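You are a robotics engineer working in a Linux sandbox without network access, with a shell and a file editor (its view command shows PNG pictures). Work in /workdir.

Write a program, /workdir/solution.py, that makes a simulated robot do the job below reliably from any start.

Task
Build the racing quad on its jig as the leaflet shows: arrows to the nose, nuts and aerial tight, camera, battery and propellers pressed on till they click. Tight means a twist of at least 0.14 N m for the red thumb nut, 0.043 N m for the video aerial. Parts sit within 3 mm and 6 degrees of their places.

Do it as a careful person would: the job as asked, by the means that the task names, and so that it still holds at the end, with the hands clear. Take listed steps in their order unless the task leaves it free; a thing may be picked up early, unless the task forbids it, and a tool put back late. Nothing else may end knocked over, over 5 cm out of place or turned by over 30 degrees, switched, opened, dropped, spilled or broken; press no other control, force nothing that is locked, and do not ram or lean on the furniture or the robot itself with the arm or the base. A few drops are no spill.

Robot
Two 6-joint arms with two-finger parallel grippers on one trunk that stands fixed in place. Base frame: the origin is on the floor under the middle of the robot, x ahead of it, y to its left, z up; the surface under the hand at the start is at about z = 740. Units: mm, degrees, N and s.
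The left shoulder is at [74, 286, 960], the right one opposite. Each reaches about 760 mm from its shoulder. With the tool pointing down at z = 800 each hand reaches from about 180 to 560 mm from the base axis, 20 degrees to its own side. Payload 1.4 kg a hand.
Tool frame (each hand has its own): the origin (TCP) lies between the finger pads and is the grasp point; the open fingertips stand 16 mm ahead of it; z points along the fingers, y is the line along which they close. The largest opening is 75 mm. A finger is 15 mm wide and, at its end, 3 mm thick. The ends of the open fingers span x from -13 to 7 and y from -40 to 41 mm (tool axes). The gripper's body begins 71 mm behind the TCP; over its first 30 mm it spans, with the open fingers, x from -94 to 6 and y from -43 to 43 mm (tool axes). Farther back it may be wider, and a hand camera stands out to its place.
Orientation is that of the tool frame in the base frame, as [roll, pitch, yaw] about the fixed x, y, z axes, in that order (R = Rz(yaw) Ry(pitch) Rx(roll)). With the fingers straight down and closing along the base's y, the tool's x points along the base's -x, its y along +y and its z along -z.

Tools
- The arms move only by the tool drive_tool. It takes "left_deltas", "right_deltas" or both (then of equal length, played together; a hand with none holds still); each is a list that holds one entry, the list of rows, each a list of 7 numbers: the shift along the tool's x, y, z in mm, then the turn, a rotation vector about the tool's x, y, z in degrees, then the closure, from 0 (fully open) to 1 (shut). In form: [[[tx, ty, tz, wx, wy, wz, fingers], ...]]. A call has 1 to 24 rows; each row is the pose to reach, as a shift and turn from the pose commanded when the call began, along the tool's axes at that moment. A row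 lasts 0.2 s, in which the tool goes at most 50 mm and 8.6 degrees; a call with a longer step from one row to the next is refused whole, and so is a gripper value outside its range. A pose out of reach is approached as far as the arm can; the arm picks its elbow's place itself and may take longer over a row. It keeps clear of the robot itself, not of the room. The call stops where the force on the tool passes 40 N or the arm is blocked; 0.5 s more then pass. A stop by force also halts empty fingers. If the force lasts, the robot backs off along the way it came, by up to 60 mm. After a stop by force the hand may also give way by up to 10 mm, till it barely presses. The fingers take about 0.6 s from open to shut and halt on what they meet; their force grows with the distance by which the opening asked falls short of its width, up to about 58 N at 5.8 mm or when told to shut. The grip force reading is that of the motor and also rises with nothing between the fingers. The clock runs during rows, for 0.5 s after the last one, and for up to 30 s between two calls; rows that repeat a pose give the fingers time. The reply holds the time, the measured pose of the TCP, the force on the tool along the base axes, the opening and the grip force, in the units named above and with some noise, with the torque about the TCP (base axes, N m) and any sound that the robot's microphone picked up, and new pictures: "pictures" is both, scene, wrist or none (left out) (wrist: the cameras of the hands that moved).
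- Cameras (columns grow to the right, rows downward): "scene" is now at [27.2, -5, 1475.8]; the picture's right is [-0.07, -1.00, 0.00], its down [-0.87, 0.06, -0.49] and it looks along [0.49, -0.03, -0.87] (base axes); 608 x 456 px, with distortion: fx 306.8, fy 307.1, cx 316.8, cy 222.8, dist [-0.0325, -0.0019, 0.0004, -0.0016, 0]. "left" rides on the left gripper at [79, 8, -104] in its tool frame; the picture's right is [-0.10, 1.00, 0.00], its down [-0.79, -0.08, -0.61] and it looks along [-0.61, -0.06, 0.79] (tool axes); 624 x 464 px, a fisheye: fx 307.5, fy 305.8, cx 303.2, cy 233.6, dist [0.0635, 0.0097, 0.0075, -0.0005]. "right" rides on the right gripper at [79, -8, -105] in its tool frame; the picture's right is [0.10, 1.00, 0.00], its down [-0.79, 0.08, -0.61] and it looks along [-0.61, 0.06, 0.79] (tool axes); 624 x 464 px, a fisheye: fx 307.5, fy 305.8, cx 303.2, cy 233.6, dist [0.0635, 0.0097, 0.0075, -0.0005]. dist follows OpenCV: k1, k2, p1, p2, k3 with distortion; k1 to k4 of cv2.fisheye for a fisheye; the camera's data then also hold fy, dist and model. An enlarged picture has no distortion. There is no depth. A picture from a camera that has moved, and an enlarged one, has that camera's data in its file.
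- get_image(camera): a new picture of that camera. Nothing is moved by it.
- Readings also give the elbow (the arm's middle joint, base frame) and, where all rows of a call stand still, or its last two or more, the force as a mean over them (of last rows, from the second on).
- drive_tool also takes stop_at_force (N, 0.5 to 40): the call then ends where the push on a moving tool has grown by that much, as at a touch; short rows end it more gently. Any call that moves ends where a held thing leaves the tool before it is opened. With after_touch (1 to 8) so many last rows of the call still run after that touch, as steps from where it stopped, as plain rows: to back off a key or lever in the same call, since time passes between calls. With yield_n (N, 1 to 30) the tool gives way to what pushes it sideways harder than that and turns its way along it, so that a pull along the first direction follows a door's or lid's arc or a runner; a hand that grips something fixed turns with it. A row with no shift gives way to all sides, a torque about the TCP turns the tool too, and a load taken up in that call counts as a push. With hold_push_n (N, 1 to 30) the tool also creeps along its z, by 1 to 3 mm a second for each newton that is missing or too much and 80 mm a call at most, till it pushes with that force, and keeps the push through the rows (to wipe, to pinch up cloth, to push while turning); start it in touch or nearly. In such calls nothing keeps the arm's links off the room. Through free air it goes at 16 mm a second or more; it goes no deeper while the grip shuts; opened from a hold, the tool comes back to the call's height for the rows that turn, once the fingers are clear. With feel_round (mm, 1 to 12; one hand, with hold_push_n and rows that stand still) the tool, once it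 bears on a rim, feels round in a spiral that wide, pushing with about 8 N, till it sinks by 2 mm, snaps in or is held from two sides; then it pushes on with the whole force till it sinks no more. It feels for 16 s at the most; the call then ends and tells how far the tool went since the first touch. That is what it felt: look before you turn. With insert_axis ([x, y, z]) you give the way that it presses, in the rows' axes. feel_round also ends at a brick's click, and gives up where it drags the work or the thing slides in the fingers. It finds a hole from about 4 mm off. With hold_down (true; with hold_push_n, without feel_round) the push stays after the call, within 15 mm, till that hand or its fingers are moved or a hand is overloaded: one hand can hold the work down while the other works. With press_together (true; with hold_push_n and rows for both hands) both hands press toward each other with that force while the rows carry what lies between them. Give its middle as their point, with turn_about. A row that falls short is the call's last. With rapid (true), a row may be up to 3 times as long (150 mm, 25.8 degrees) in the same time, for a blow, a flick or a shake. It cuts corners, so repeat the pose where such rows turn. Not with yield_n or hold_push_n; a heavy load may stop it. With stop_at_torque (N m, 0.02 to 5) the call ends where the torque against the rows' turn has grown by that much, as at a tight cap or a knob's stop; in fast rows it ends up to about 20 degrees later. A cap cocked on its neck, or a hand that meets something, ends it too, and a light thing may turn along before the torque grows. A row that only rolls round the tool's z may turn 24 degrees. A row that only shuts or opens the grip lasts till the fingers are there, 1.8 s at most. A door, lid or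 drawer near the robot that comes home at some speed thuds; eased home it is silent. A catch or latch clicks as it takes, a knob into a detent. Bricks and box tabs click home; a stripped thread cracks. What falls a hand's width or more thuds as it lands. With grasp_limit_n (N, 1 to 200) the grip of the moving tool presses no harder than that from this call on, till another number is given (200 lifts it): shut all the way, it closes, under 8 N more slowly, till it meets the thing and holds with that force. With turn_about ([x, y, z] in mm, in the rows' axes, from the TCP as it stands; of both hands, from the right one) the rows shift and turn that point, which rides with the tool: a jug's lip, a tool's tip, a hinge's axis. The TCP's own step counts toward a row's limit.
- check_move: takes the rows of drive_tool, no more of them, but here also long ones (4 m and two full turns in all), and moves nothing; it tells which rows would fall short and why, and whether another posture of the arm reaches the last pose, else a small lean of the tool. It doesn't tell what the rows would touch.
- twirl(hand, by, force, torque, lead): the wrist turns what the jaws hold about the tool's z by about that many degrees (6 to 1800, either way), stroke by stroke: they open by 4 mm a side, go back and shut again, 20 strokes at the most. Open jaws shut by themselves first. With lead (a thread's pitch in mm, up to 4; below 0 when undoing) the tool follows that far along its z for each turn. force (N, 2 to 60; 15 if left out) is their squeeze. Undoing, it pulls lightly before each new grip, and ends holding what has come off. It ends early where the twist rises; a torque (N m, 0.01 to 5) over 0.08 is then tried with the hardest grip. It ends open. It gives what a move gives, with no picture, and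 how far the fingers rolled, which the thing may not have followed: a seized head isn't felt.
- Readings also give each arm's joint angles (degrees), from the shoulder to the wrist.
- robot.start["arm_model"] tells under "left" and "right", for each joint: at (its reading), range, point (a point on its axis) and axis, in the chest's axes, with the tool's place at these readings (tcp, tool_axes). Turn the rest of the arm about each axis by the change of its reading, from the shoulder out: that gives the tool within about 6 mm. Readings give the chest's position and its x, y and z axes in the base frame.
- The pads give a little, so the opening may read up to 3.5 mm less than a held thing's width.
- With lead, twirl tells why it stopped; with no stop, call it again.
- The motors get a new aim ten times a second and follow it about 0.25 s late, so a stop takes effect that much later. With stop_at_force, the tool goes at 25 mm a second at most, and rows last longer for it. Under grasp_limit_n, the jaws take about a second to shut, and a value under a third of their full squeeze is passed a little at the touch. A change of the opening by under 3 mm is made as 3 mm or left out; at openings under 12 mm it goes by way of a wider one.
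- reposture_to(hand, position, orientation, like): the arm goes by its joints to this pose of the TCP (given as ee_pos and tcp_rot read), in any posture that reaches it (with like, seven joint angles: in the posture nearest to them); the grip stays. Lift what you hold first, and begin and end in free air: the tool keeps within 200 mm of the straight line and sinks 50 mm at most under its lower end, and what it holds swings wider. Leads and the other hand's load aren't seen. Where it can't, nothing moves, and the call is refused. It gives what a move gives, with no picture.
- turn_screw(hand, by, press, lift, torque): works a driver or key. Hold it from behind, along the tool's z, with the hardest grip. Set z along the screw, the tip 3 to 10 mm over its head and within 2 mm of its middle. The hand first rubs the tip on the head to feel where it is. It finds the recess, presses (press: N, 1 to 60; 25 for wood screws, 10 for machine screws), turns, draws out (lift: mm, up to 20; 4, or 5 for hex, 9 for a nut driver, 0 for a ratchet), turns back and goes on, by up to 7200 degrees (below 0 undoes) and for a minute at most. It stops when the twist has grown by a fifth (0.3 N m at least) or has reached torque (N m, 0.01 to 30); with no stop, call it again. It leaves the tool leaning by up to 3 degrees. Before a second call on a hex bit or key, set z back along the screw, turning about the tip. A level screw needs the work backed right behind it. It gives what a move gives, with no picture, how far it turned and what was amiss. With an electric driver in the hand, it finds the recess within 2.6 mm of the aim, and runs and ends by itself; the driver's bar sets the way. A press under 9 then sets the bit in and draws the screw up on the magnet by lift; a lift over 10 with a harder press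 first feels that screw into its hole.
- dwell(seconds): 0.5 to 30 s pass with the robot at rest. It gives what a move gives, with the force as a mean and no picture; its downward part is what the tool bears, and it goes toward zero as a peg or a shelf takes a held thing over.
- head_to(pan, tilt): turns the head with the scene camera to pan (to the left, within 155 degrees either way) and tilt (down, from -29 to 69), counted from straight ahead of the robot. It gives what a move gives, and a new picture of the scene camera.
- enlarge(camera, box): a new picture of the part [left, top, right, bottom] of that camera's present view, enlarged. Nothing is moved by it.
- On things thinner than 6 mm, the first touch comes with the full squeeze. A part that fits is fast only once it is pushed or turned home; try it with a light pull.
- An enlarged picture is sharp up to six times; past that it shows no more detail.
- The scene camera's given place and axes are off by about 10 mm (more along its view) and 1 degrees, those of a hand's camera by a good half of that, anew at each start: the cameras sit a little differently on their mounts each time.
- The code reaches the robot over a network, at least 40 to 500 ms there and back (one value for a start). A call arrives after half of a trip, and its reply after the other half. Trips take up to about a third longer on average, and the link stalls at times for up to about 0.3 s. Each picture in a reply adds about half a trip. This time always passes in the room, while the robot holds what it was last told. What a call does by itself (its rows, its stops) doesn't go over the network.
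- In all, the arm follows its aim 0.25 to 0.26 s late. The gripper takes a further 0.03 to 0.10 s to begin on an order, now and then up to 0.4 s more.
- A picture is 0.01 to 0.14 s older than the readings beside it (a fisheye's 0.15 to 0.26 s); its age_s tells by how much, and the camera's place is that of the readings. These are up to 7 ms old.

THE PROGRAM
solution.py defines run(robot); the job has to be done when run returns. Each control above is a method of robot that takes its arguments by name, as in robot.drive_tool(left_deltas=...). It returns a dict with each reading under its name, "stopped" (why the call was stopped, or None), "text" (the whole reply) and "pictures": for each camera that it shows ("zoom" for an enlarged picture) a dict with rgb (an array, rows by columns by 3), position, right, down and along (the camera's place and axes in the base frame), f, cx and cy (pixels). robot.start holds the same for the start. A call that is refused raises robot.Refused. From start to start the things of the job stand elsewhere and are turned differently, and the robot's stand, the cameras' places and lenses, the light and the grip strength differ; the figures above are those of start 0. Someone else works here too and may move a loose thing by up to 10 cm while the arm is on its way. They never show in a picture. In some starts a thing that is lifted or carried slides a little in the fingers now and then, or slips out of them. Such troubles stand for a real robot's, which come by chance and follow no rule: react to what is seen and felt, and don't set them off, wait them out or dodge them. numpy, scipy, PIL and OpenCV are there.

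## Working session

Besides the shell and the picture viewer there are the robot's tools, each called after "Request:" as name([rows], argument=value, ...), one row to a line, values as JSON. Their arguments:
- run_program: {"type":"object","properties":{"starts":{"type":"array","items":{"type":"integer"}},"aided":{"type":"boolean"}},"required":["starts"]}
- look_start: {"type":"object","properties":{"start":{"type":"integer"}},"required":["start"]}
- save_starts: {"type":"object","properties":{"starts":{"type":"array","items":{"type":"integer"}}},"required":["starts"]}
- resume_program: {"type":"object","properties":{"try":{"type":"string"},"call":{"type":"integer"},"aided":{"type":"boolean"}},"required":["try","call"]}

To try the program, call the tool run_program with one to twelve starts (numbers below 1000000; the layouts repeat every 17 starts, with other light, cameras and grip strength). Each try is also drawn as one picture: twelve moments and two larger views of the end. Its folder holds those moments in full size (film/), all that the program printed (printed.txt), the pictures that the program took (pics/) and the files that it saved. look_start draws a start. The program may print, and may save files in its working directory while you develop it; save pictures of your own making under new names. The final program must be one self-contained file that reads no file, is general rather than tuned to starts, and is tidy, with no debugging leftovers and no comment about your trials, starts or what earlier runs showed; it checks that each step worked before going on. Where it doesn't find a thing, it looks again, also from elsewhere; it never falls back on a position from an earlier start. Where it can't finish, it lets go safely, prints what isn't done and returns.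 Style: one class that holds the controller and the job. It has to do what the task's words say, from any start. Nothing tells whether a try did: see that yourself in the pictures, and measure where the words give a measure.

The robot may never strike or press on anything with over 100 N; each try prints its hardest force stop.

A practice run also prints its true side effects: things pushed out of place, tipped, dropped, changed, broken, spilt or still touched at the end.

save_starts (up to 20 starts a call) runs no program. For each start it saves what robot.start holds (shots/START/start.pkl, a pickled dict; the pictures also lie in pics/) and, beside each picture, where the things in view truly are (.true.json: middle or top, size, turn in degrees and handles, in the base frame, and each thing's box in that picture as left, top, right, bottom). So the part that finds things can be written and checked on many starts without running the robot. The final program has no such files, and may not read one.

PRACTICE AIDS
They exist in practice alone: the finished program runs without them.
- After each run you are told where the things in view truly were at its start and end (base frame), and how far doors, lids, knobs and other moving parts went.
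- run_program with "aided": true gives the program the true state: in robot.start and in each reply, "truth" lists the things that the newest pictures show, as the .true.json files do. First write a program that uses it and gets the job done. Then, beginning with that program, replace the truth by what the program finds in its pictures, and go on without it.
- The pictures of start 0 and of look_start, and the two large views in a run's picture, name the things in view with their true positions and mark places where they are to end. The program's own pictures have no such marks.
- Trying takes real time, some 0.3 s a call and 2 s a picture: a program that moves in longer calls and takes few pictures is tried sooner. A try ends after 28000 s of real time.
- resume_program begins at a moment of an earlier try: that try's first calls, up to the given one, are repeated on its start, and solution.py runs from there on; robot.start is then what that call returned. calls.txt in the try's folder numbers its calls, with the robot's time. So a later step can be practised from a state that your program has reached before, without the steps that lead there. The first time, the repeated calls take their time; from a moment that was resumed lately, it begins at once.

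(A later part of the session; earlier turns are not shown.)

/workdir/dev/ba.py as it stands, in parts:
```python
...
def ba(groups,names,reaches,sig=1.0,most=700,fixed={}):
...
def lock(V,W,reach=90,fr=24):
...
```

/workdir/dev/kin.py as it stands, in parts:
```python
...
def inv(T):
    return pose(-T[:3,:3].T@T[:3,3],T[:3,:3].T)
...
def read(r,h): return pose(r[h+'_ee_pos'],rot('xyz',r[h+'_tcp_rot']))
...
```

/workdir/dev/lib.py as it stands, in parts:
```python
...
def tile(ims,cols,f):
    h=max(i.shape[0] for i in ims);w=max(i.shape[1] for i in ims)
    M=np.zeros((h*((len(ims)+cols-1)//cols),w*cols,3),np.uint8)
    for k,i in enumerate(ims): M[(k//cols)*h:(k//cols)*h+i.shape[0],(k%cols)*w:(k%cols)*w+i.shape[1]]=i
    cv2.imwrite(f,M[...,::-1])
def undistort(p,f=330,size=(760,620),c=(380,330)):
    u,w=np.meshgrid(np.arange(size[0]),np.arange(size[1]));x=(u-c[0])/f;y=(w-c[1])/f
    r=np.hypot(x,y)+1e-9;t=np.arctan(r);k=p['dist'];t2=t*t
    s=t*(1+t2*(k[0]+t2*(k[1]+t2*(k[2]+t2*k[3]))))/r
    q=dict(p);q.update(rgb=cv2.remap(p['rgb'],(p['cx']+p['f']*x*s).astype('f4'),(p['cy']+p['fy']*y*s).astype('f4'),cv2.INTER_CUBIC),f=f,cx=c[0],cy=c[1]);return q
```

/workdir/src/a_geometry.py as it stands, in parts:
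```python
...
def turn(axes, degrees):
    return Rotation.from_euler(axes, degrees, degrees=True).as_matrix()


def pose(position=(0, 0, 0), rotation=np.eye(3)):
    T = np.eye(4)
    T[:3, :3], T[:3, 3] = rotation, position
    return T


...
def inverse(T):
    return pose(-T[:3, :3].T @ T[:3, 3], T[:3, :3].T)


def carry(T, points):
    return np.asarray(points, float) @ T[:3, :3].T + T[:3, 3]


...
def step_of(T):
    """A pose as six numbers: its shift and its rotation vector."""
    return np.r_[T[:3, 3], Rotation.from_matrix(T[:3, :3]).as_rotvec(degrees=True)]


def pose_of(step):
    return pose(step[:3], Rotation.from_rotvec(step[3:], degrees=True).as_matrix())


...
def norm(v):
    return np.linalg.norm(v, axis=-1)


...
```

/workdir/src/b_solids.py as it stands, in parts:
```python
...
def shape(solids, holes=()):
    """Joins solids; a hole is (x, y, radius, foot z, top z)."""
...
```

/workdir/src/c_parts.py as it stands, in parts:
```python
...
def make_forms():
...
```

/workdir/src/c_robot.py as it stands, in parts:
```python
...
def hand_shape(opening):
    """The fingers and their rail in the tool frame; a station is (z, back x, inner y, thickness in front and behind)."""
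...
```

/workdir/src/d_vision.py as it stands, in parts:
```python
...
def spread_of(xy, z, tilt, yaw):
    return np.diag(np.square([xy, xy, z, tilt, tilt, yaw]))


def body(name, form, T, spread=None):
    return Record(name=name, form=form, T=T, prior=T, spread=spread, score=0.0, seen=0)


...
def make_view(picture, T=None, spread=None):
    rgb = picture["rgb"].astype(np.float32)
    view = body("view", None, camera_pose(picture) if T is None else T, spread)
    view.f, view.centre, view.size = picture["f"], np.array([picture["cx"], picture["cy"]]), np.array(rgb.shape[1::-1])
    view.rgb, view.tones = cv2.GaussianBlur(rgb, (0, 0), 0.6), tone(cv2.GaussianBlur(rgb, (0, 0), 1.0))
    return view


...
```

View /workdir/v/a.png

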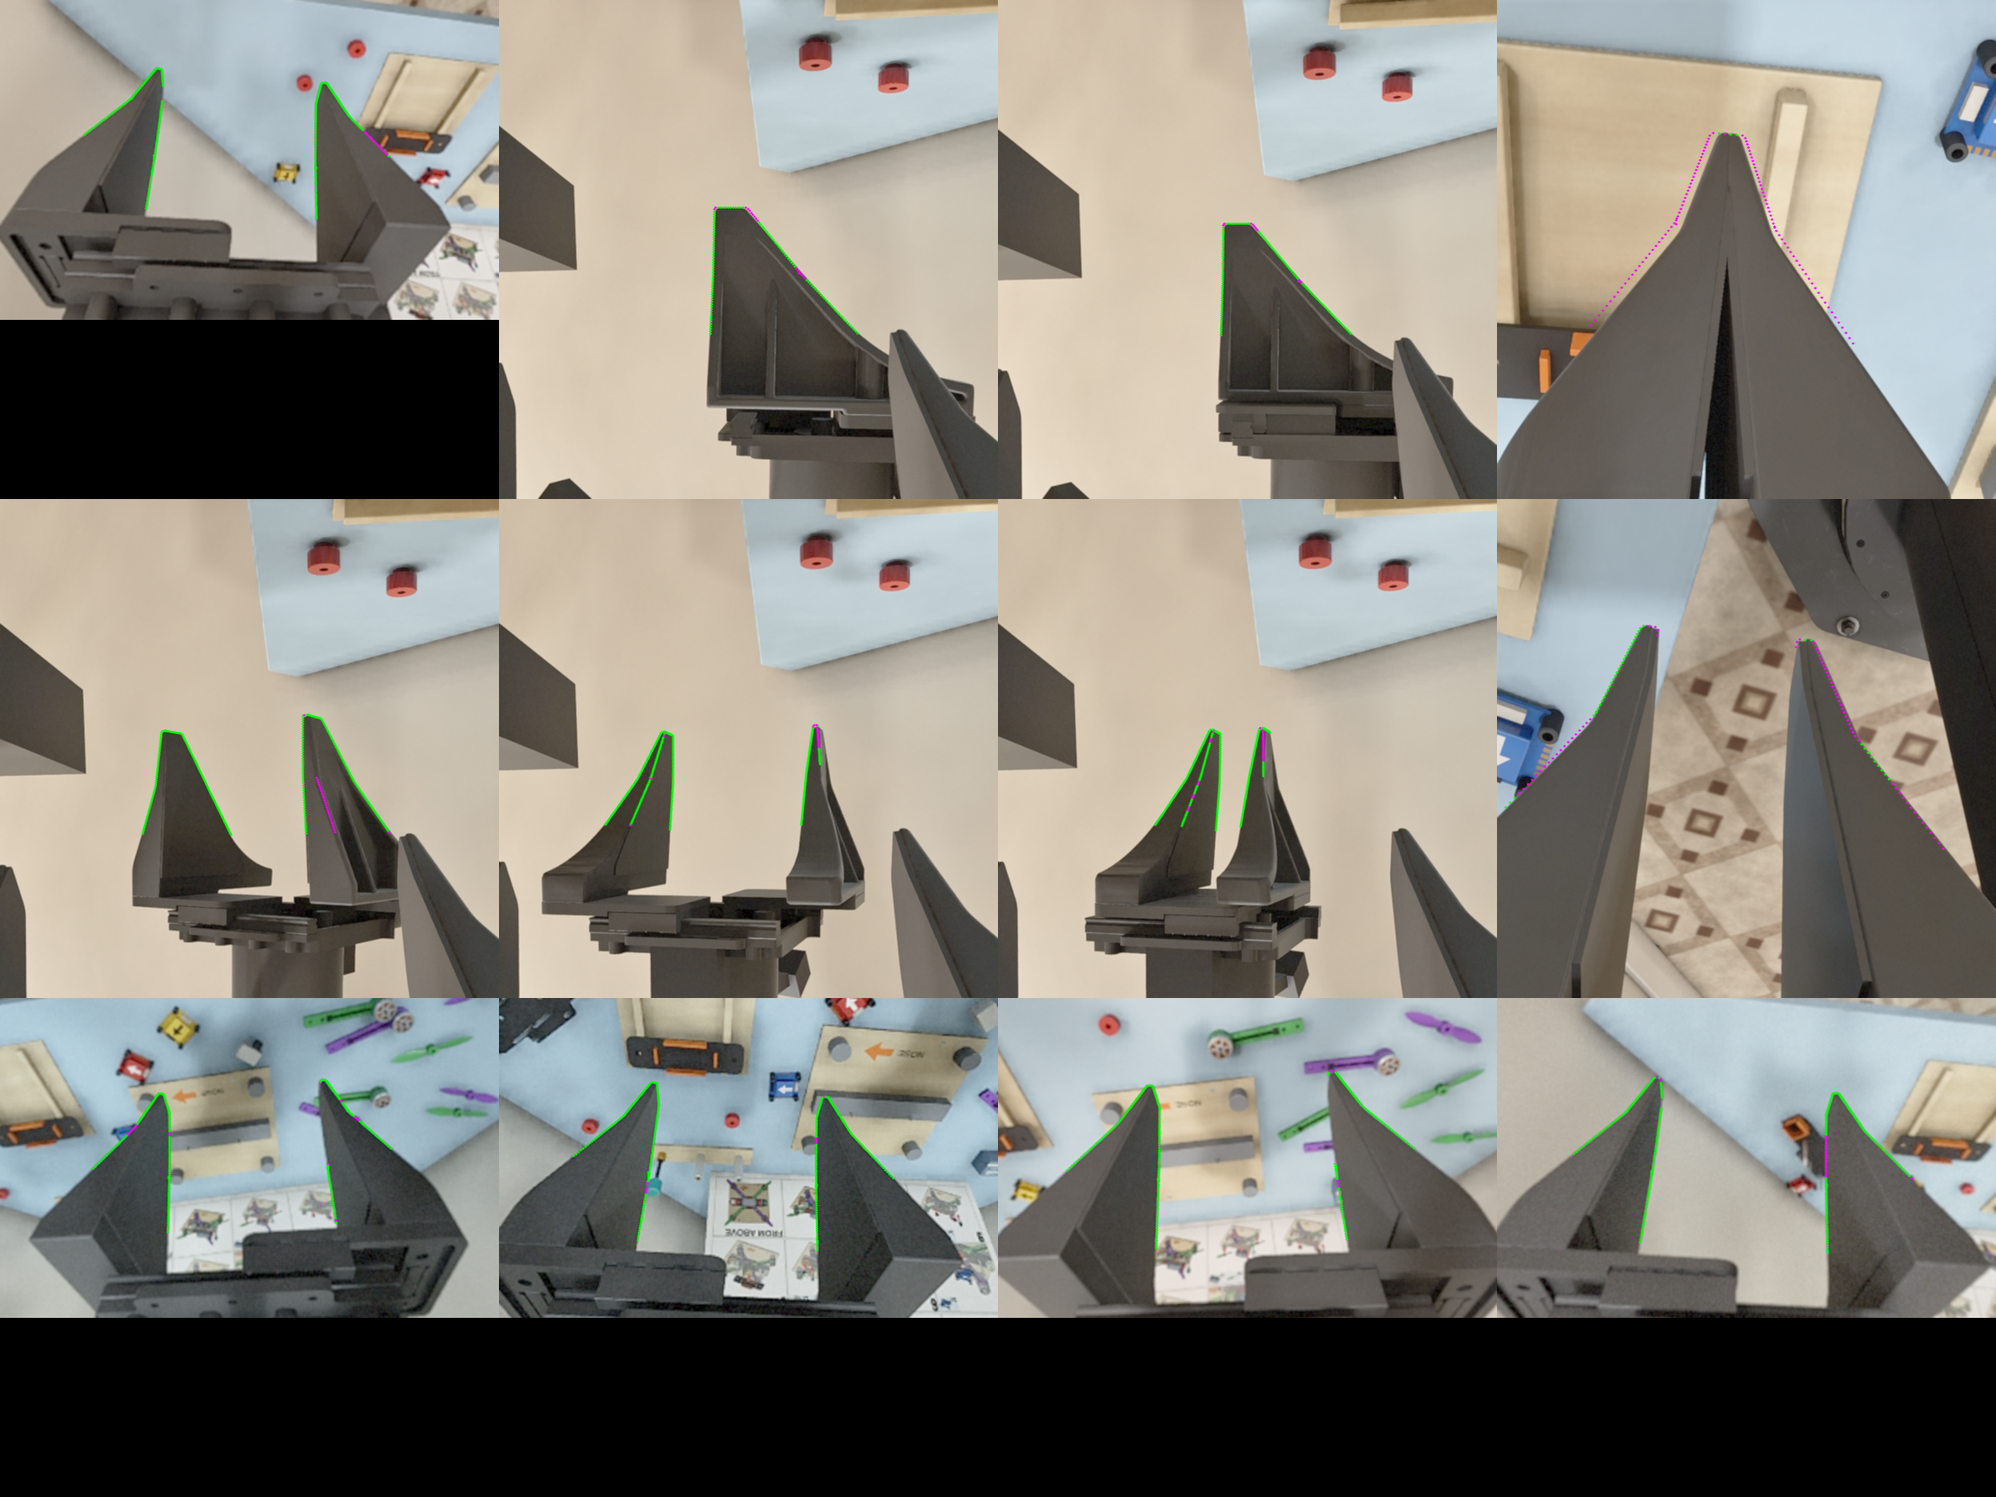

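```bash
cd /workdir; python - <<'E'
import json
P=json.load(open('dev/par.json'));P.update({'f.x0':-6.2,'f.t0':2.7,'f.u0':2.2,'f.z1':-9.3,'f.x1':-27.1,'f.i1':0.2,'f.t1':7.1,'f.u1':7.1,'f.x2':-56,'f.i2':2.5,'f.t2':19.4,'f.u2':17.7})
json.dump(P,open('dev/par.json','w'))
E
cat runs/004_start9/calls.txt | cut -c1-150; cat > dev/t7.py <<'E'
exec(open('/workdir/dev/lib.py').read())
def mosaic(pics):
    f=max(p['f'] for p in pics)
    lo=np.min([(-p['cx']/p['f'],-p['cy']/p['f']) for p in pics],0);hi=np.max([((p['rgb'].shape[1]-1-p['cx'])/p['f'],(p['rgb'].shape[0]-1-p['cy'])/p['f']) for p in pics],0)
    size=((hi-lo)*f).astype(int);rgb=np.zeros((size[1],size[0],3),np.uint8)
    for p in pics:
        k=f/p['f'];A=np.array([[k,0,-k*p['cx']-lo[0]*f],[0,k,-k*p['cy']-lo[1]*f]])
        cv2.warpAffine(p['rgb'],A,tuple(size),rgb,cv2.INTER_LINEAR,cv2.BORDER_TRANSPARENT)
    return dict(pics[0],rgb=rgb,f=f,cx=-lo[0]*f,cy=-lo[1]*f)
if __name__=='__main__':
  ims=[]
  for s in range(12):
    L=pickle.load(open(f'/workdir/runs/004_start{s}/log.pkl','rb'))
    print(s,[(r['stopped']) for n,k,r in L if n=='drive_tool'],L[1][2]['right_ee_pos'],L[1][2]['right_wrist_force'],L[1][2]['left_wrist_force'])
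    p=mosaic([r['pictures']['zoom'] for n,k,r in L if n=='enlarge']);print(p['f'],p['rgb'].shape)
    ims.append(p['rgb'])
  tile([ims[i] for i in (1,5,6,9,10,11)],2,'/workdir/v/a.png')
E
python dev/t7.py
```

```text
1 3.5 s drive_tool
2 4.8 s head_to
3 5.0 s enlarge
4 5.3 s enlarge
5 5.6 s enlarge
6 5.8 s enlargeTraceback (most recent call last):
  File "/workdir/dev/t7.py", line 14, in <module>
    print(s,[(r['stopped']) for n,k,r in L if n=='drive_tool'],L[1][2]['right_ee_pos'],L[1][2]['right_wrist_force'],L[1][2]['left_wrist_force'])
                                ^^^^^
ValueError: too many values to unpack (expected 3)
```

View /workdir/v/a.png

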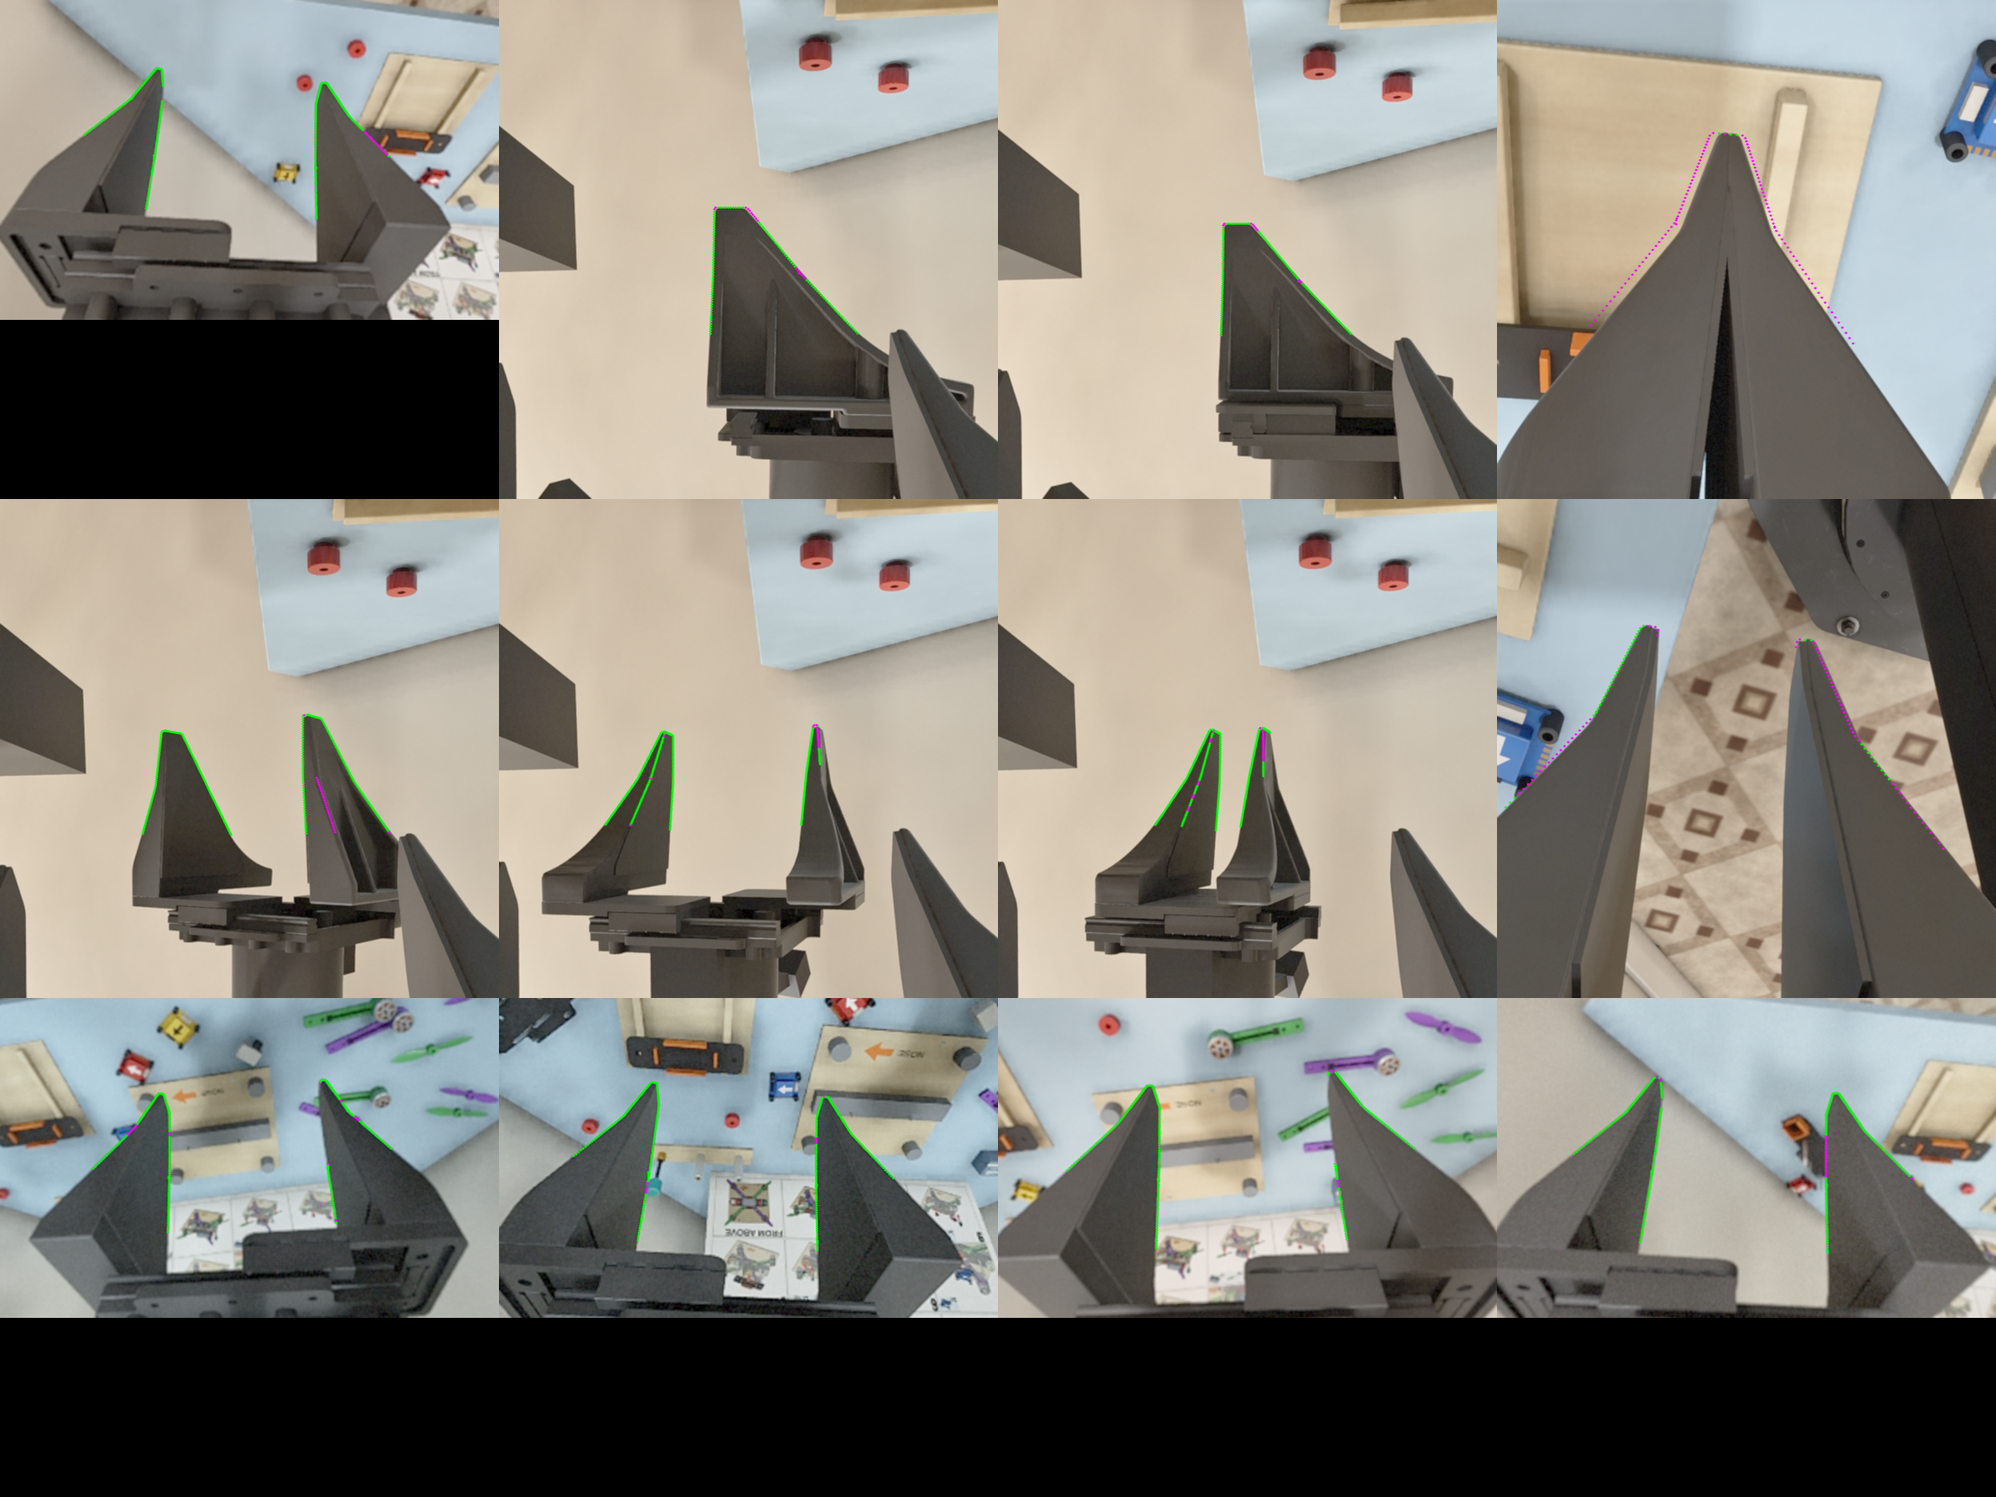

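```bash
cd /workdir; cat > src/e_arm.py <<'E'


# ---------------------------------------------------------------- an arm's joints and their errors
# A posture is (bearing, shoulder, elbow, wrist, side lean, roll); these functions take stacks of them too.

SIDES = {"left": 1, "right": -1}
UPPER_ARM, FOREARM, FOREARM_KINK = 264.0, np.hypot(245, 60), np.arctan2(60, 245)
WRIST_IN_TOOL = np.array([-44.0, 0, -166.3])
LOWEST = np.array([-120, -40, 34, -80, -75, -108.0])
HIGHEST = np.array([120, 100, 152, 80, 75, 108.0])
DOWN = np.diag([-1.0, 1, -1])


def shoulder_of(side):
    return np.array([60.0, 300.0 * SIDES[side], 960.0])


def level_axes(bearing):
    """The level directions away from the shoulder and across that."""
    out = np.stack([np.cos(bearing), np.sin(bearing), 0 * bearing], -1)
    return out, np.cross(UP, out)


def links_of(side, posture):
    """The tool's pose and the places of the elbow and the wrist."""
    bearing, shoulder, elbow, wrist, lean, roll = np.radians(np.moveaxis(posture, -1, 0))[..., None]
    out, across = level_axes(bearing[..., 0])
    elbow_at = shoulder_of(side) + 20 * out + UPPER_ARM * (np.sin(shoulder) * out + np.cos(shoulder) * UP)
    slope = shoulder + elbow - FOREARM_KINK
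    wrist_at = elbow_at + FOREARM * (np.sin(slope) * out + np.cos(slope) * UP)
    pitch = np.pi - shoulder - elbow - wrist
    down, ahead = np.sin(pitch) * out - np.cos(pitch) * UP, np.cos(pitch) * out + np.sin(pitch) * UP
    beside = np.cos(lean) * across - np.sin(lean) * down
    T = np.zeros((*bearing.shape[:-1], 4, 4))
    T[..., :3, :3] = np.stack([-np.cos(roll) * ahead - np.sin(roll) * beside, np.cos(roll) * beside - np.sin(roll) * ahead,
                               np.cos(lean) * down + np.sin(lean) * across], -1)
    T[..., :3, 3], T[..., 3, 3] = wrist_at + 74 * down - T[..., :3, :3] @ WRIST_IN_TOOL, 1
    return T, elbow_at, wrist_at


def posture_of(side, T):
    """The posture with the tool at T; out of reach, the elbow comes out straight."""
    R = T[..., :3, :3]
    point = T[..., :3, 3] + R @ WRIST_IN_TOOL - shoulder_of(side)
    bearing = np.arctan2(point[..., 1], point[..., 0])
    out, across = level_axes(bearing)
    pitch = np.arctan2(dot(R[..., 2], out), -R[..., 2, 2])
    ahead = out * np.cos(pitch)[..., None] + UP * np.sin(pitch)[..., None]
    far, high = norm(point[..., :2]) - 20 - 74 * np.sin(pitch), point[..., 2] + 74 * np.cos(pitch)
    bend = np.arccos(np.clip((far ** 2 + high ** 2 - UPPER_ARM ** 2 - FOREARM ** 2) / (2 * UPPER_ARM * FOREARM), -1, 1))
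    shoulder = np.arctan2(far, high) - np.arctan2(FOREARM * np.sin(bend), UPPER_ARM + FOREARM * np.cos(bend))
    elbow = bend + FOREARM_KINK
    return np.degrees(np.stack([bearing, shoulder, elbow, np.pi - pitch - shoulder - elbow,
                                np.arcsin(np.clip(dot(R[..., 2], across), -1, 1)),
                                np.arctan2(-dot(R[..., 1], ahead), -dot(R[..., 0], ahead))], -1))


# The errors of an arm's readings, with their likely sizes: where the arm stands, the joints' zeros,
# their sag under the arm's weight, their play near the last look, and the camera's seat.
STAND, ZEROS, SAG, PLAY, SEAT = (slice(6 * k, 6 * k + 6) for k in range(5))
ERROR_SIZES = np.array([8, 8, 4, 0.3, 0.3, 1, 1.5, 1.5, 1.5, 1.5, 1.5, 1.5, 0.2, 1, 1, 1, 1, 0.3,
                        0.2, 0.15, 0.15, 0.2, 0.25, 0.3, 0.5, 0.5, 0.5, 0.4, 0.4, 0.3])


def likeness_of_postures(a, b):
    return 0.85 * np.exp(-norm(a - b) / 40)


def joint_errors(arm, errors, posture):
    bearing, shoulder, elbow, wrist, lean, roll = np.radians(np.moveaxis(posture, -1, 0))
    forearm = np.sin(shoulder + elbow - FOREARM_KINK)
    loads = np.stack([bearing, np.sin(shoulder) + 0.6 * forearm - 1, forearm - 1, np.sin(shoulder + elbow + wrist),
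                      np.sin(lean), np.sin(roll)], -1)
    near = np.minimum(likeness_of_postures(posture, arm.last_look) / 0.85, 1)[..., None]
    return errors[ZEROS] + errors[SAG] * loads + errors[PLAY] * near


def stand_error(arm, errors):
    return pose(shoulder_of(arm.side)) @ pose_of(errors[STAND]) @ pose(-shoulder_of(arm.side))


def true_tool(arm, read, errors):
    posture = posture_of(arm.side, read)
    return stand_error(arm, errors) @ links_of(arm.side, posture + joint_errors(arm, errors, posture))[0]


def true_camera(arm, read, errors):
    return true_tool(arm, read, errors) @ pose_of(errors[SEAT]) @ arm.mount


def posture_for(arm, T):
    """The posture to command so that the tool truly gets to T."""
    posture = posture_of(arm.side, inverse(stand_error(arm, arm.errors)) @ T)
    return posture - joint_errors(arm, arm.errors, posture - joint_errors(arm, arm.errors, posture))


def expect_camera(arm, read):
    """Carries what is known of the errors over to a new look; gives the camera's likely pose and spread."""
    posture = posture_of(arm.side, read)
    kept = np.ones(len(ERROR_SIZES))
    kept[PLAY] = likeness_of_postures(posture, arm.last_look)
    arm.errors, arm.last_look = arm.errors * kept, posture
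    arm.doubt = arm.doubt * np.outer(kept, kept) + np.diag((1 - kept ** 2) * ERROR_SIZES ** 2)
    T = true_camera(arm, read, arm.errors)
    nudged = arm.errors + 0.01 * np.eye(len(ERROR_SIZES))
    arm.effects = np.array([step_of(inverse(T) @ true_camera(arm, read, e)) for e in nudged]).T / 0.01
    return T, arm.effects @ arm.doubt @ arm.effects.T + spread_of(0.05, 0.05, 0.02, 0.02)


def learn_errors(arm, view):
    """Takes the fitted pose of the camera into the arm's errors."""
    gain = arm.doubt @ arm.effects.T @ np.linalg.inv(view.spread)
    arm.errors = arm.errors + gain @ step_of(inverse(view.prior) @ view.T)
    arm.doubt = arm.doubt - gain @ (view.spread - view.doubt) @ gain.T
E
cat > dev/t8.py <<'E'
exec(open('/workdir/dev/lib.py').read())
def rd(r,h): return pose(r[h+'_ee_pos'],turn('xyz',r[h+'_tcp_rot']))
L=pickle.load(open('/workdir/runs/005_start9/log.pkl','rb'))
V,W,P=pickle.load(open('/workdir/dev/ba9c.pkl','rb'))
F=make_forms()
for b in W:b.form=F[b.name];b.spread=None
r=L[0][2]
for h in SIDES:
    T=rd(r,h);q=posture_of(h,T);print(q,np.abs(links_of(h,q)[0]-T).max(),links_of(h,q)[1],r[h+'_elbow'])
    hand=body('hand',hand_shape(75),T);x=make_view(undistort(r['pictures'][h],400,(624,400),(312,150)),spread=spread_of(4,4,.5,.5))
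    exec(open('/workdir/dev/ba.py').read().split("def lock")[1].join(["def lock",""]))
    print(lock(x,[hand],40,8),step_of(inverse(x.prior)@x.T))
    arm=Record(side=h,errors=0*ERROR_SIZES,doubt=np.diag(ERROR_SIZES**2),last_look=q,mount=inverse(T)@x.T)
    for x in V[6:]:
        if x.hand!=h or x.i in(75,): continue
        read=rd(L[x.i-1][2],h);T0=x.T
        x.prior,x.spread=expect_camera(arm,read)
        fit([x],W,W,3)
        e=inverse(x.prior)@x.T;d=step_of(e)
        tip=carry(x.T,carry(inverse(arm.mount),[0,0,10]))-carry(x.prior,carry(inverse(arm.mount),[0,0,10]))
        learn_errors(arm,x)
        print(x.i,d,'tip',tip,'chi',np.sqrt(d@np.linalg.inv(x.spread)@d).round(1),'res',step_of(inverse(true_camera(arm,read,arm.errors))@x.T)[:3],np.abs(links_of(h,posture_for(arm,true_tool(arm,read,arm.errors)))[0]-read).max().round(3))
    print(arm.errors.reshape(5,6))
E
python dev/t8.py
```

```text
[-33.5   20.31  83.92  75.49   0.3   33.6 ] 1.1368683772161603e-13 [ 153.1   238.39 1207.58] [153.0, 238.0, 1208.0]
(np.float64(0.9361702127659575), 176) [ 6.66 -3.01 -1.39  0.16  0.35  0.28]
67 [ 5.87 -0.4  -1.43  1.17 -0.62 -1.1 ] tip [-0.34  5.49 -0.47] chi 1.0 res [ 0.02 -0.01  0.02] 0.0
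71 [ 0.48  0.36 -0.27 -0.11 -0.42  0.17] tip [-0.53 -0.16  0.68] chi 0.9 res [0. 0. 0.] 0.0
79 [-1.68  1.97  1.59 -0.71 -0.31 -0.14] tip [ 3.84 -2.75  0.25] chi 1.9 res [-0.    0.    0.02] 0.001
87 [ 0.4   0.12 -0.53  0.08 -0.14 -0.12] tip [-0.18  0.47  0.21] chi 1.0 res [ 0.  0. -0.] 0.001
91 [ 0.62  0.26  0.61 -0.05  0.18 -0.14] tip [ 1.13  0.49 -0.43] chi 0.9 res [-0.  0.  0.] 0.001
95 [-0.75 -0.31  0.62 -0.25 -0.23 -0.41] tip [ 0.57 -1.39  0.1 ] chi 1.5 res [ 0. -0.  0.] 0.001
99 [-0.54  0.24 -0.08  0.02 -0.14 -0.07] tip [-0.03 -0.9   0.21] chi 0.6 res [-0.  0.  0.] 0.002
103 [-1.5   0.07  0.45 -0.02 -0.36  0.05] tip [ 0.06 -2.4  -0.16] chi 1.7 res [-0.  0.  0.] 0.002
107 [ 0.63 -0.01 -0.4  -0.08 -0.06  0.1 ] tip [0.01 0.57 0.33] chi 0.9 res [ 0. -0. -0.] 0.001
[[ 3.65  3.01 -0.43 -0.03 -0.47  0.1 ]
 [ 0.25  0.31  0.25  0.7  -1.62 -0.02]
 [-0.09  0.27  0.49  0.87 -0.13  0.12]
 [ 0.05 -0.05  0.02 -0.   -0.09 -0.15]
 [ 0.02 -0.17 -0.21  0.02  0.02  0.05]]
[ 13.04   9.95  82.23  87.53   0.34 -13.04] 1.6263032587282567e-16 [ 123.92 -285.2  1220.03] [123.8, -284.9, 1220.0]
(np.float64(0.9252336448598131), 198) [ -1.44   1.06 -10.43  -0.04   0.12   0.15]
13 [-1.42 -1.4  -0.69 -0.86  0.52  0.54] tip [0.53 0.05 0.94] chi 0.7 res [ 0.   -0.01  0.01] 0.0
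17 [ 1.14 -0.25 -1.24  0.18  0.09 -0.33] tip [-1.63 -1.12 -0.14] chi 1.3 res [ 0.  0. -0.] 0.0
29 [-0.92 -0.58 -1.87  0.24 -0.06 -0.01] tip [ 0.1  -2.48 -0.26] chi 1.4 res [-0.01 -0.    0.01] 0.0
33 [ 1.03 -0.58 -0.11  0.05  0.09 -0.07] tip [-0.83  1.18 -0.2 ] chi 0.8 res [ 0. -0.  0.] 0.0
37 [-0.9  -0.78 -0.29 -0.1  -0.16 -0.02] tip [ 1.03 -0.95 -0.35] chi 1.4 res [-0.  0.  0.] 0.001
41 [ 0.42 -0.2  -0.42  0.18  0.13  0.13] tip [-0.9   0.69 -0.01] chi 0.9 res [ 0. -0. -0.] 0.0
45 [-0.06 -0.23  0.68 -0.1   0.05  0.08] tip [ 0.66  0.17 -0.17] chi 0.9 res [-0. -0.  0.] 0.0
49 [ 0.26  0.54  0.73 -0.25  0.1  -0.05] tip [ 1.34  0.69 -0.11] chi 0.9 res [-0. -0.  0.] 0.001
57 [-0.81 -1.11  0.61  0.15 -0.18 -0.05] tip [-0.06 -1.31 -1.6 ] chi 1.4 res [-0.   -0.    0.01] 0.0
61 [ 0.9  -1.4   0.46  0.21 -0.25 -0.08] tip [-0.88 -0.55 -1.72] chi 1.4 res [ 0.  0. -0.] 0.0
[[-1.22 -1.72  0.09  0.03 -0.29 -0.03]
 [-0.06 -0.35  0.62 -0.85  0.49 -0.02]
 [-0.06  0.57 -0.16  0.76 -0.29  0.05]
 [ 0.03  0.09  0.05 -0.02 -0.17 -0.11]
 [ 0.1   0.09 -0.15  0.11  0.02 -0.02]]
```

```bash
cd /workdir; python - <<'E'
import pickle
for s in range(12):
    L=pickle.load(open(f'/workdir/runs/004_start{s}/log.pkl','rb'))
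    if s==0: print([type(x) for x in L], L[1].keys() if isinstance(L[1],dict) else len(L[1]))
    r=L[1] if isinstance(L[1],dict) else L[1][-1]
    print(s,r['stopped'],r['right_ee_pos'],r['left_ee_pos'],r['right_wrist_force'])
for s in range(17):
    r=pickle.load(open(f'/workdir/shots/{s}/start.pkl','rb'));print(s,r['left_ee_pos'],r['right_ee_pos'],r['left_tcp_rot'],r['head pan, tilt'])
L=pickle.load(open('/workdir/runs/005_start9/log.pkl','rb'))
for i,(n,k,r) in enumerate(L):
    if r.get('stopped'): print(i,r['stopped'],r['left_ee_pos'],r['right_ee_pos'],r['right_elbow'],r['right_wrist_force'])
E
```

```text
[<class 'dict'>, <class 'dict'>, <class 'dict'>, <class 'dict'>, <class 'dict'>, <class 'dict'>] dict_keys(['stopped', 'text', 'time', 'left_ee_pos', 'left_tcp_rot', 'left_wrist_force', 'left_ft_torque', 'left_opening', 'left_grasp_force', 'left_joint angles', 'left_elbow', 'right_ee_pos', 'right_tcp_rot', 'right_wrist_force', 'right_ft_torque', 'right_opening', 'right_grasp_force', 'right_joint angles', 'right_elbow', 'chest position', 'chest axes', 'head pan, tilt', 'truth', 'pictures'])
0 None [147.8, -559.9, 1001.2] [149.3, 560.9, 1001.3] [-1.1, 0.8, 0.2]
1 None [150.2, -560.0, 1000.1] [149.2, 558.1, 1002.0] [-0.6, 0.1, -1.2]
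2 None [149.6, -499.0, 1008.8] [158.7, 540.7, 998.5] [0.5, 1.0, -0.3]
3 None [148.5, -558.4, 999.8] [148.1, 561.2, 1001.3] [0.4, 0.5, -0.3]
4 None [146.8, -562.6, 999.4] [146.7, 558.9, 1000.3] [-0.5, 0.9, -0.2]
5 None [139.5, -507.9, 1017.1] [151.8, 554.0, 1000.1] [0.4, 1.1, 1.1]
6 None [182.0, -413.9, 991.5] [195.7, 465.0, 1001.4] [-1.2, 0.7, 0.1]
7 None [148.7, -561.7, 999.7] [149.6, 559.5, 999.7] [0.2, 1.0, 0.0]
8 None [159.2, -506.2, 998.8] [160.1, 536.6, 997.4] [0.1, 0.2, 0.1]
9 None [182.7, -489.5, 1007.3] [185.9, 466.9, 992.6] [0.5, -0.5, -0.1]
10 None [149.9, -560.4, 1000.7] [148.3, 561.7, 999.1] [-0.1, 0.3, 0.1]
11 None [165.1, -425.0, 998.4] [186.5, 505.5, 991.8] [-0.7, 0.3, 0.1]
0 [267.5, 61.1, 999.5] [344.5, -192.5, 964.8] [179.9, 0.5, -180.0] [-3.9, 60.6]
1 [319.5, 103.6, 966.4] [261.5, -466.6, 963.0] [-178.8, 1.1, 179.9] [6.8, 50.4]
2 [301.6, 255.3, 964.9] [267.6, -60.0, 986.2] [179.8, -0.1, 180.0] [14.8, 64.9]
3 [312.5, 119.3, 965.4] [256.8, -91.2, 1019.0] [-179.7, 0.3, -180.0] [1.9, 62.7]
4 [296.5, 156.7, 1001.2] [320.0, -94.4, 964.9] [179.8, 0.4, -180.0] [13.4, 62.4]
5 [306.7, 131.5, 965.2] [262.6, -72.1, 993.2] [-179.6, 0.1, 180.0] [0.4, 60.4]
6 [309.3, 239.7, 1006.3] [266.9, -56.6, 965.2] [-179.7, -1.2, 180.0] [15.7, 64.3]
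7 [288.1, 417.3, 962.7] [339.4, -202.4, 965.0] [179.2, -0.7, -180.0] [-0.6, 64.0]
8 [288.3, 273.1, 964.8] [272.6, -7.1, 964.7] [179.8, 0.6, -179.9] [13.8, 63.6]
9 [320.9, 99.2, 964.9] [321.6, -228.2, 1030.2] [179.9, 0.4, -179.9] [9.7, 62.7]
10 [309.1, 135.2, 989.6] [273.3, -447.5, 964.1] [-179.5, 1.2, 180.0] [8.9, 68.4]
11 [321.8, 291.5, 965.8] [271.5, -7.2, 965.2] [179.8, 0.4, 179.7] [18.2, 63.8]
12 [339.0, 205.4, 964.9] [312.8, -118.1, 964.8] [179.7, 0.3, -179.9] [14.1, 64.6]
13 [260.1, 81.8, 1017.3] [342.3, -199.5, 966.3] [-179.4, 0.0, 179.9] [-2.5, 60.2]
14 [263.1, 56.3, 970.6] [328.7, -341.2, 965.1] [179.8, -0.5, 179.7] [-7.1, 63.1]
15 [325.0, 226.3, 964.8] [271.7, -37.6, 964.1] [-178.9, 0.9, 179.9] [15.2, 62.5]
16 [318.8, 101.6, 964.8] [330.2, -219.8, 965.1] [179.6, 0.0, -180.0] [2.2, 65.1]
2 stopped in row 13 (right hand): the arm was blocked; the commanded pose is now the measured one [148.7, 562.1, 1000.9] [168.5, -496.4, 1010.7] [62.9, -304.0, 1224.0] [-0.2, 0.0, 0.2]
10 stopped in row 1 (right hand): the arm was blocked; the commanded pose is now the measured one [148.5, 562.1, 1000.9] [168.1, -496.1, 1014.8] [64.0, -305.0, 1224.1] [0.4, 0.1, 0.5]
```

```bash
cd /workdir; cat > dev/e4.py <<'E'
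import pickle
def run(robot):
    log=[robot.start];r=robot.start
    aim={h:pose(r[h+'_ee_pos'],turn('xyz',r[h+'_tcp_rot'])) for h in SIDES}
    rows={}
    for h in SIDES:
        a=posture_of(h,aim[h]);b=np.array([10*SIDES[h],-20,90,75,0,0.])
        rows[h+'_deltas']=[[[*map(float,step_of(inverse(aim[h])@T)),0.] for T in links_of(h,np.linspace(a,b,21)[1:])[0]]]
    r=robot.drive_tool(**rows);log.append(r);print(r['stopped'],r['left_ee_pos'],r['right_ee_pos'])
    log.append(robot.head_to(pan=0,tilt=58))
    r=robot.enlarge(camera='scene',box=[0,0,608,456]);log.append(r)
    V=make_view(r['pictures']['zoom']);S=log[-2]['pictures']['scene']
    lab=V.tones;m=(lab[...,2]<-.12)&(lab[...,1]<-.05)&(lab[...,0]>3.4)
    m=cv2.morphologyEx(m.astype('u1'),cv2.MORPH_OPEN,np.ones((3,3)))
    n,l,st,_=cv2.connectedComponentsWithStats(m);ys,xs=np.nonzero(np.isin(l,1+np.nonzero(st[1:,4]>400)[0]))
    uv=(np.c_[xs,ys]-V.centre)/V.f*S['f']+(S['cx'],S['cy']);lo,hi=uv.min(0)-4,uv.max(0)+4;print(lo,hi)
    w=152*S['f']/307;hh=w*.75
    for y in np.linspace(lo[1],hi[1]-hh,int(np.ceil((hi[1]-lo[1])/(hh-3)))):
        for x in np.linspace(lo[0],hi[0]-w,int(np.ceil((hi[0]-lo[0])/(w-3)))):
            log.append(robot.enlarge(camera='scene',box=[int(max(0,x)),int(y),int(min(608,x+w)),int(y+hh)]))
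    for h in SIDES: log.append(robot.enlarge(camera=h,box=[100,0,524,424]))
    pickle.dump(log,open('log.pkl','wb'))
E
(echo "def v(n,d): return d"; cat src/*.py dev/e4.py) > solution.py
```

```text
(no output)
```

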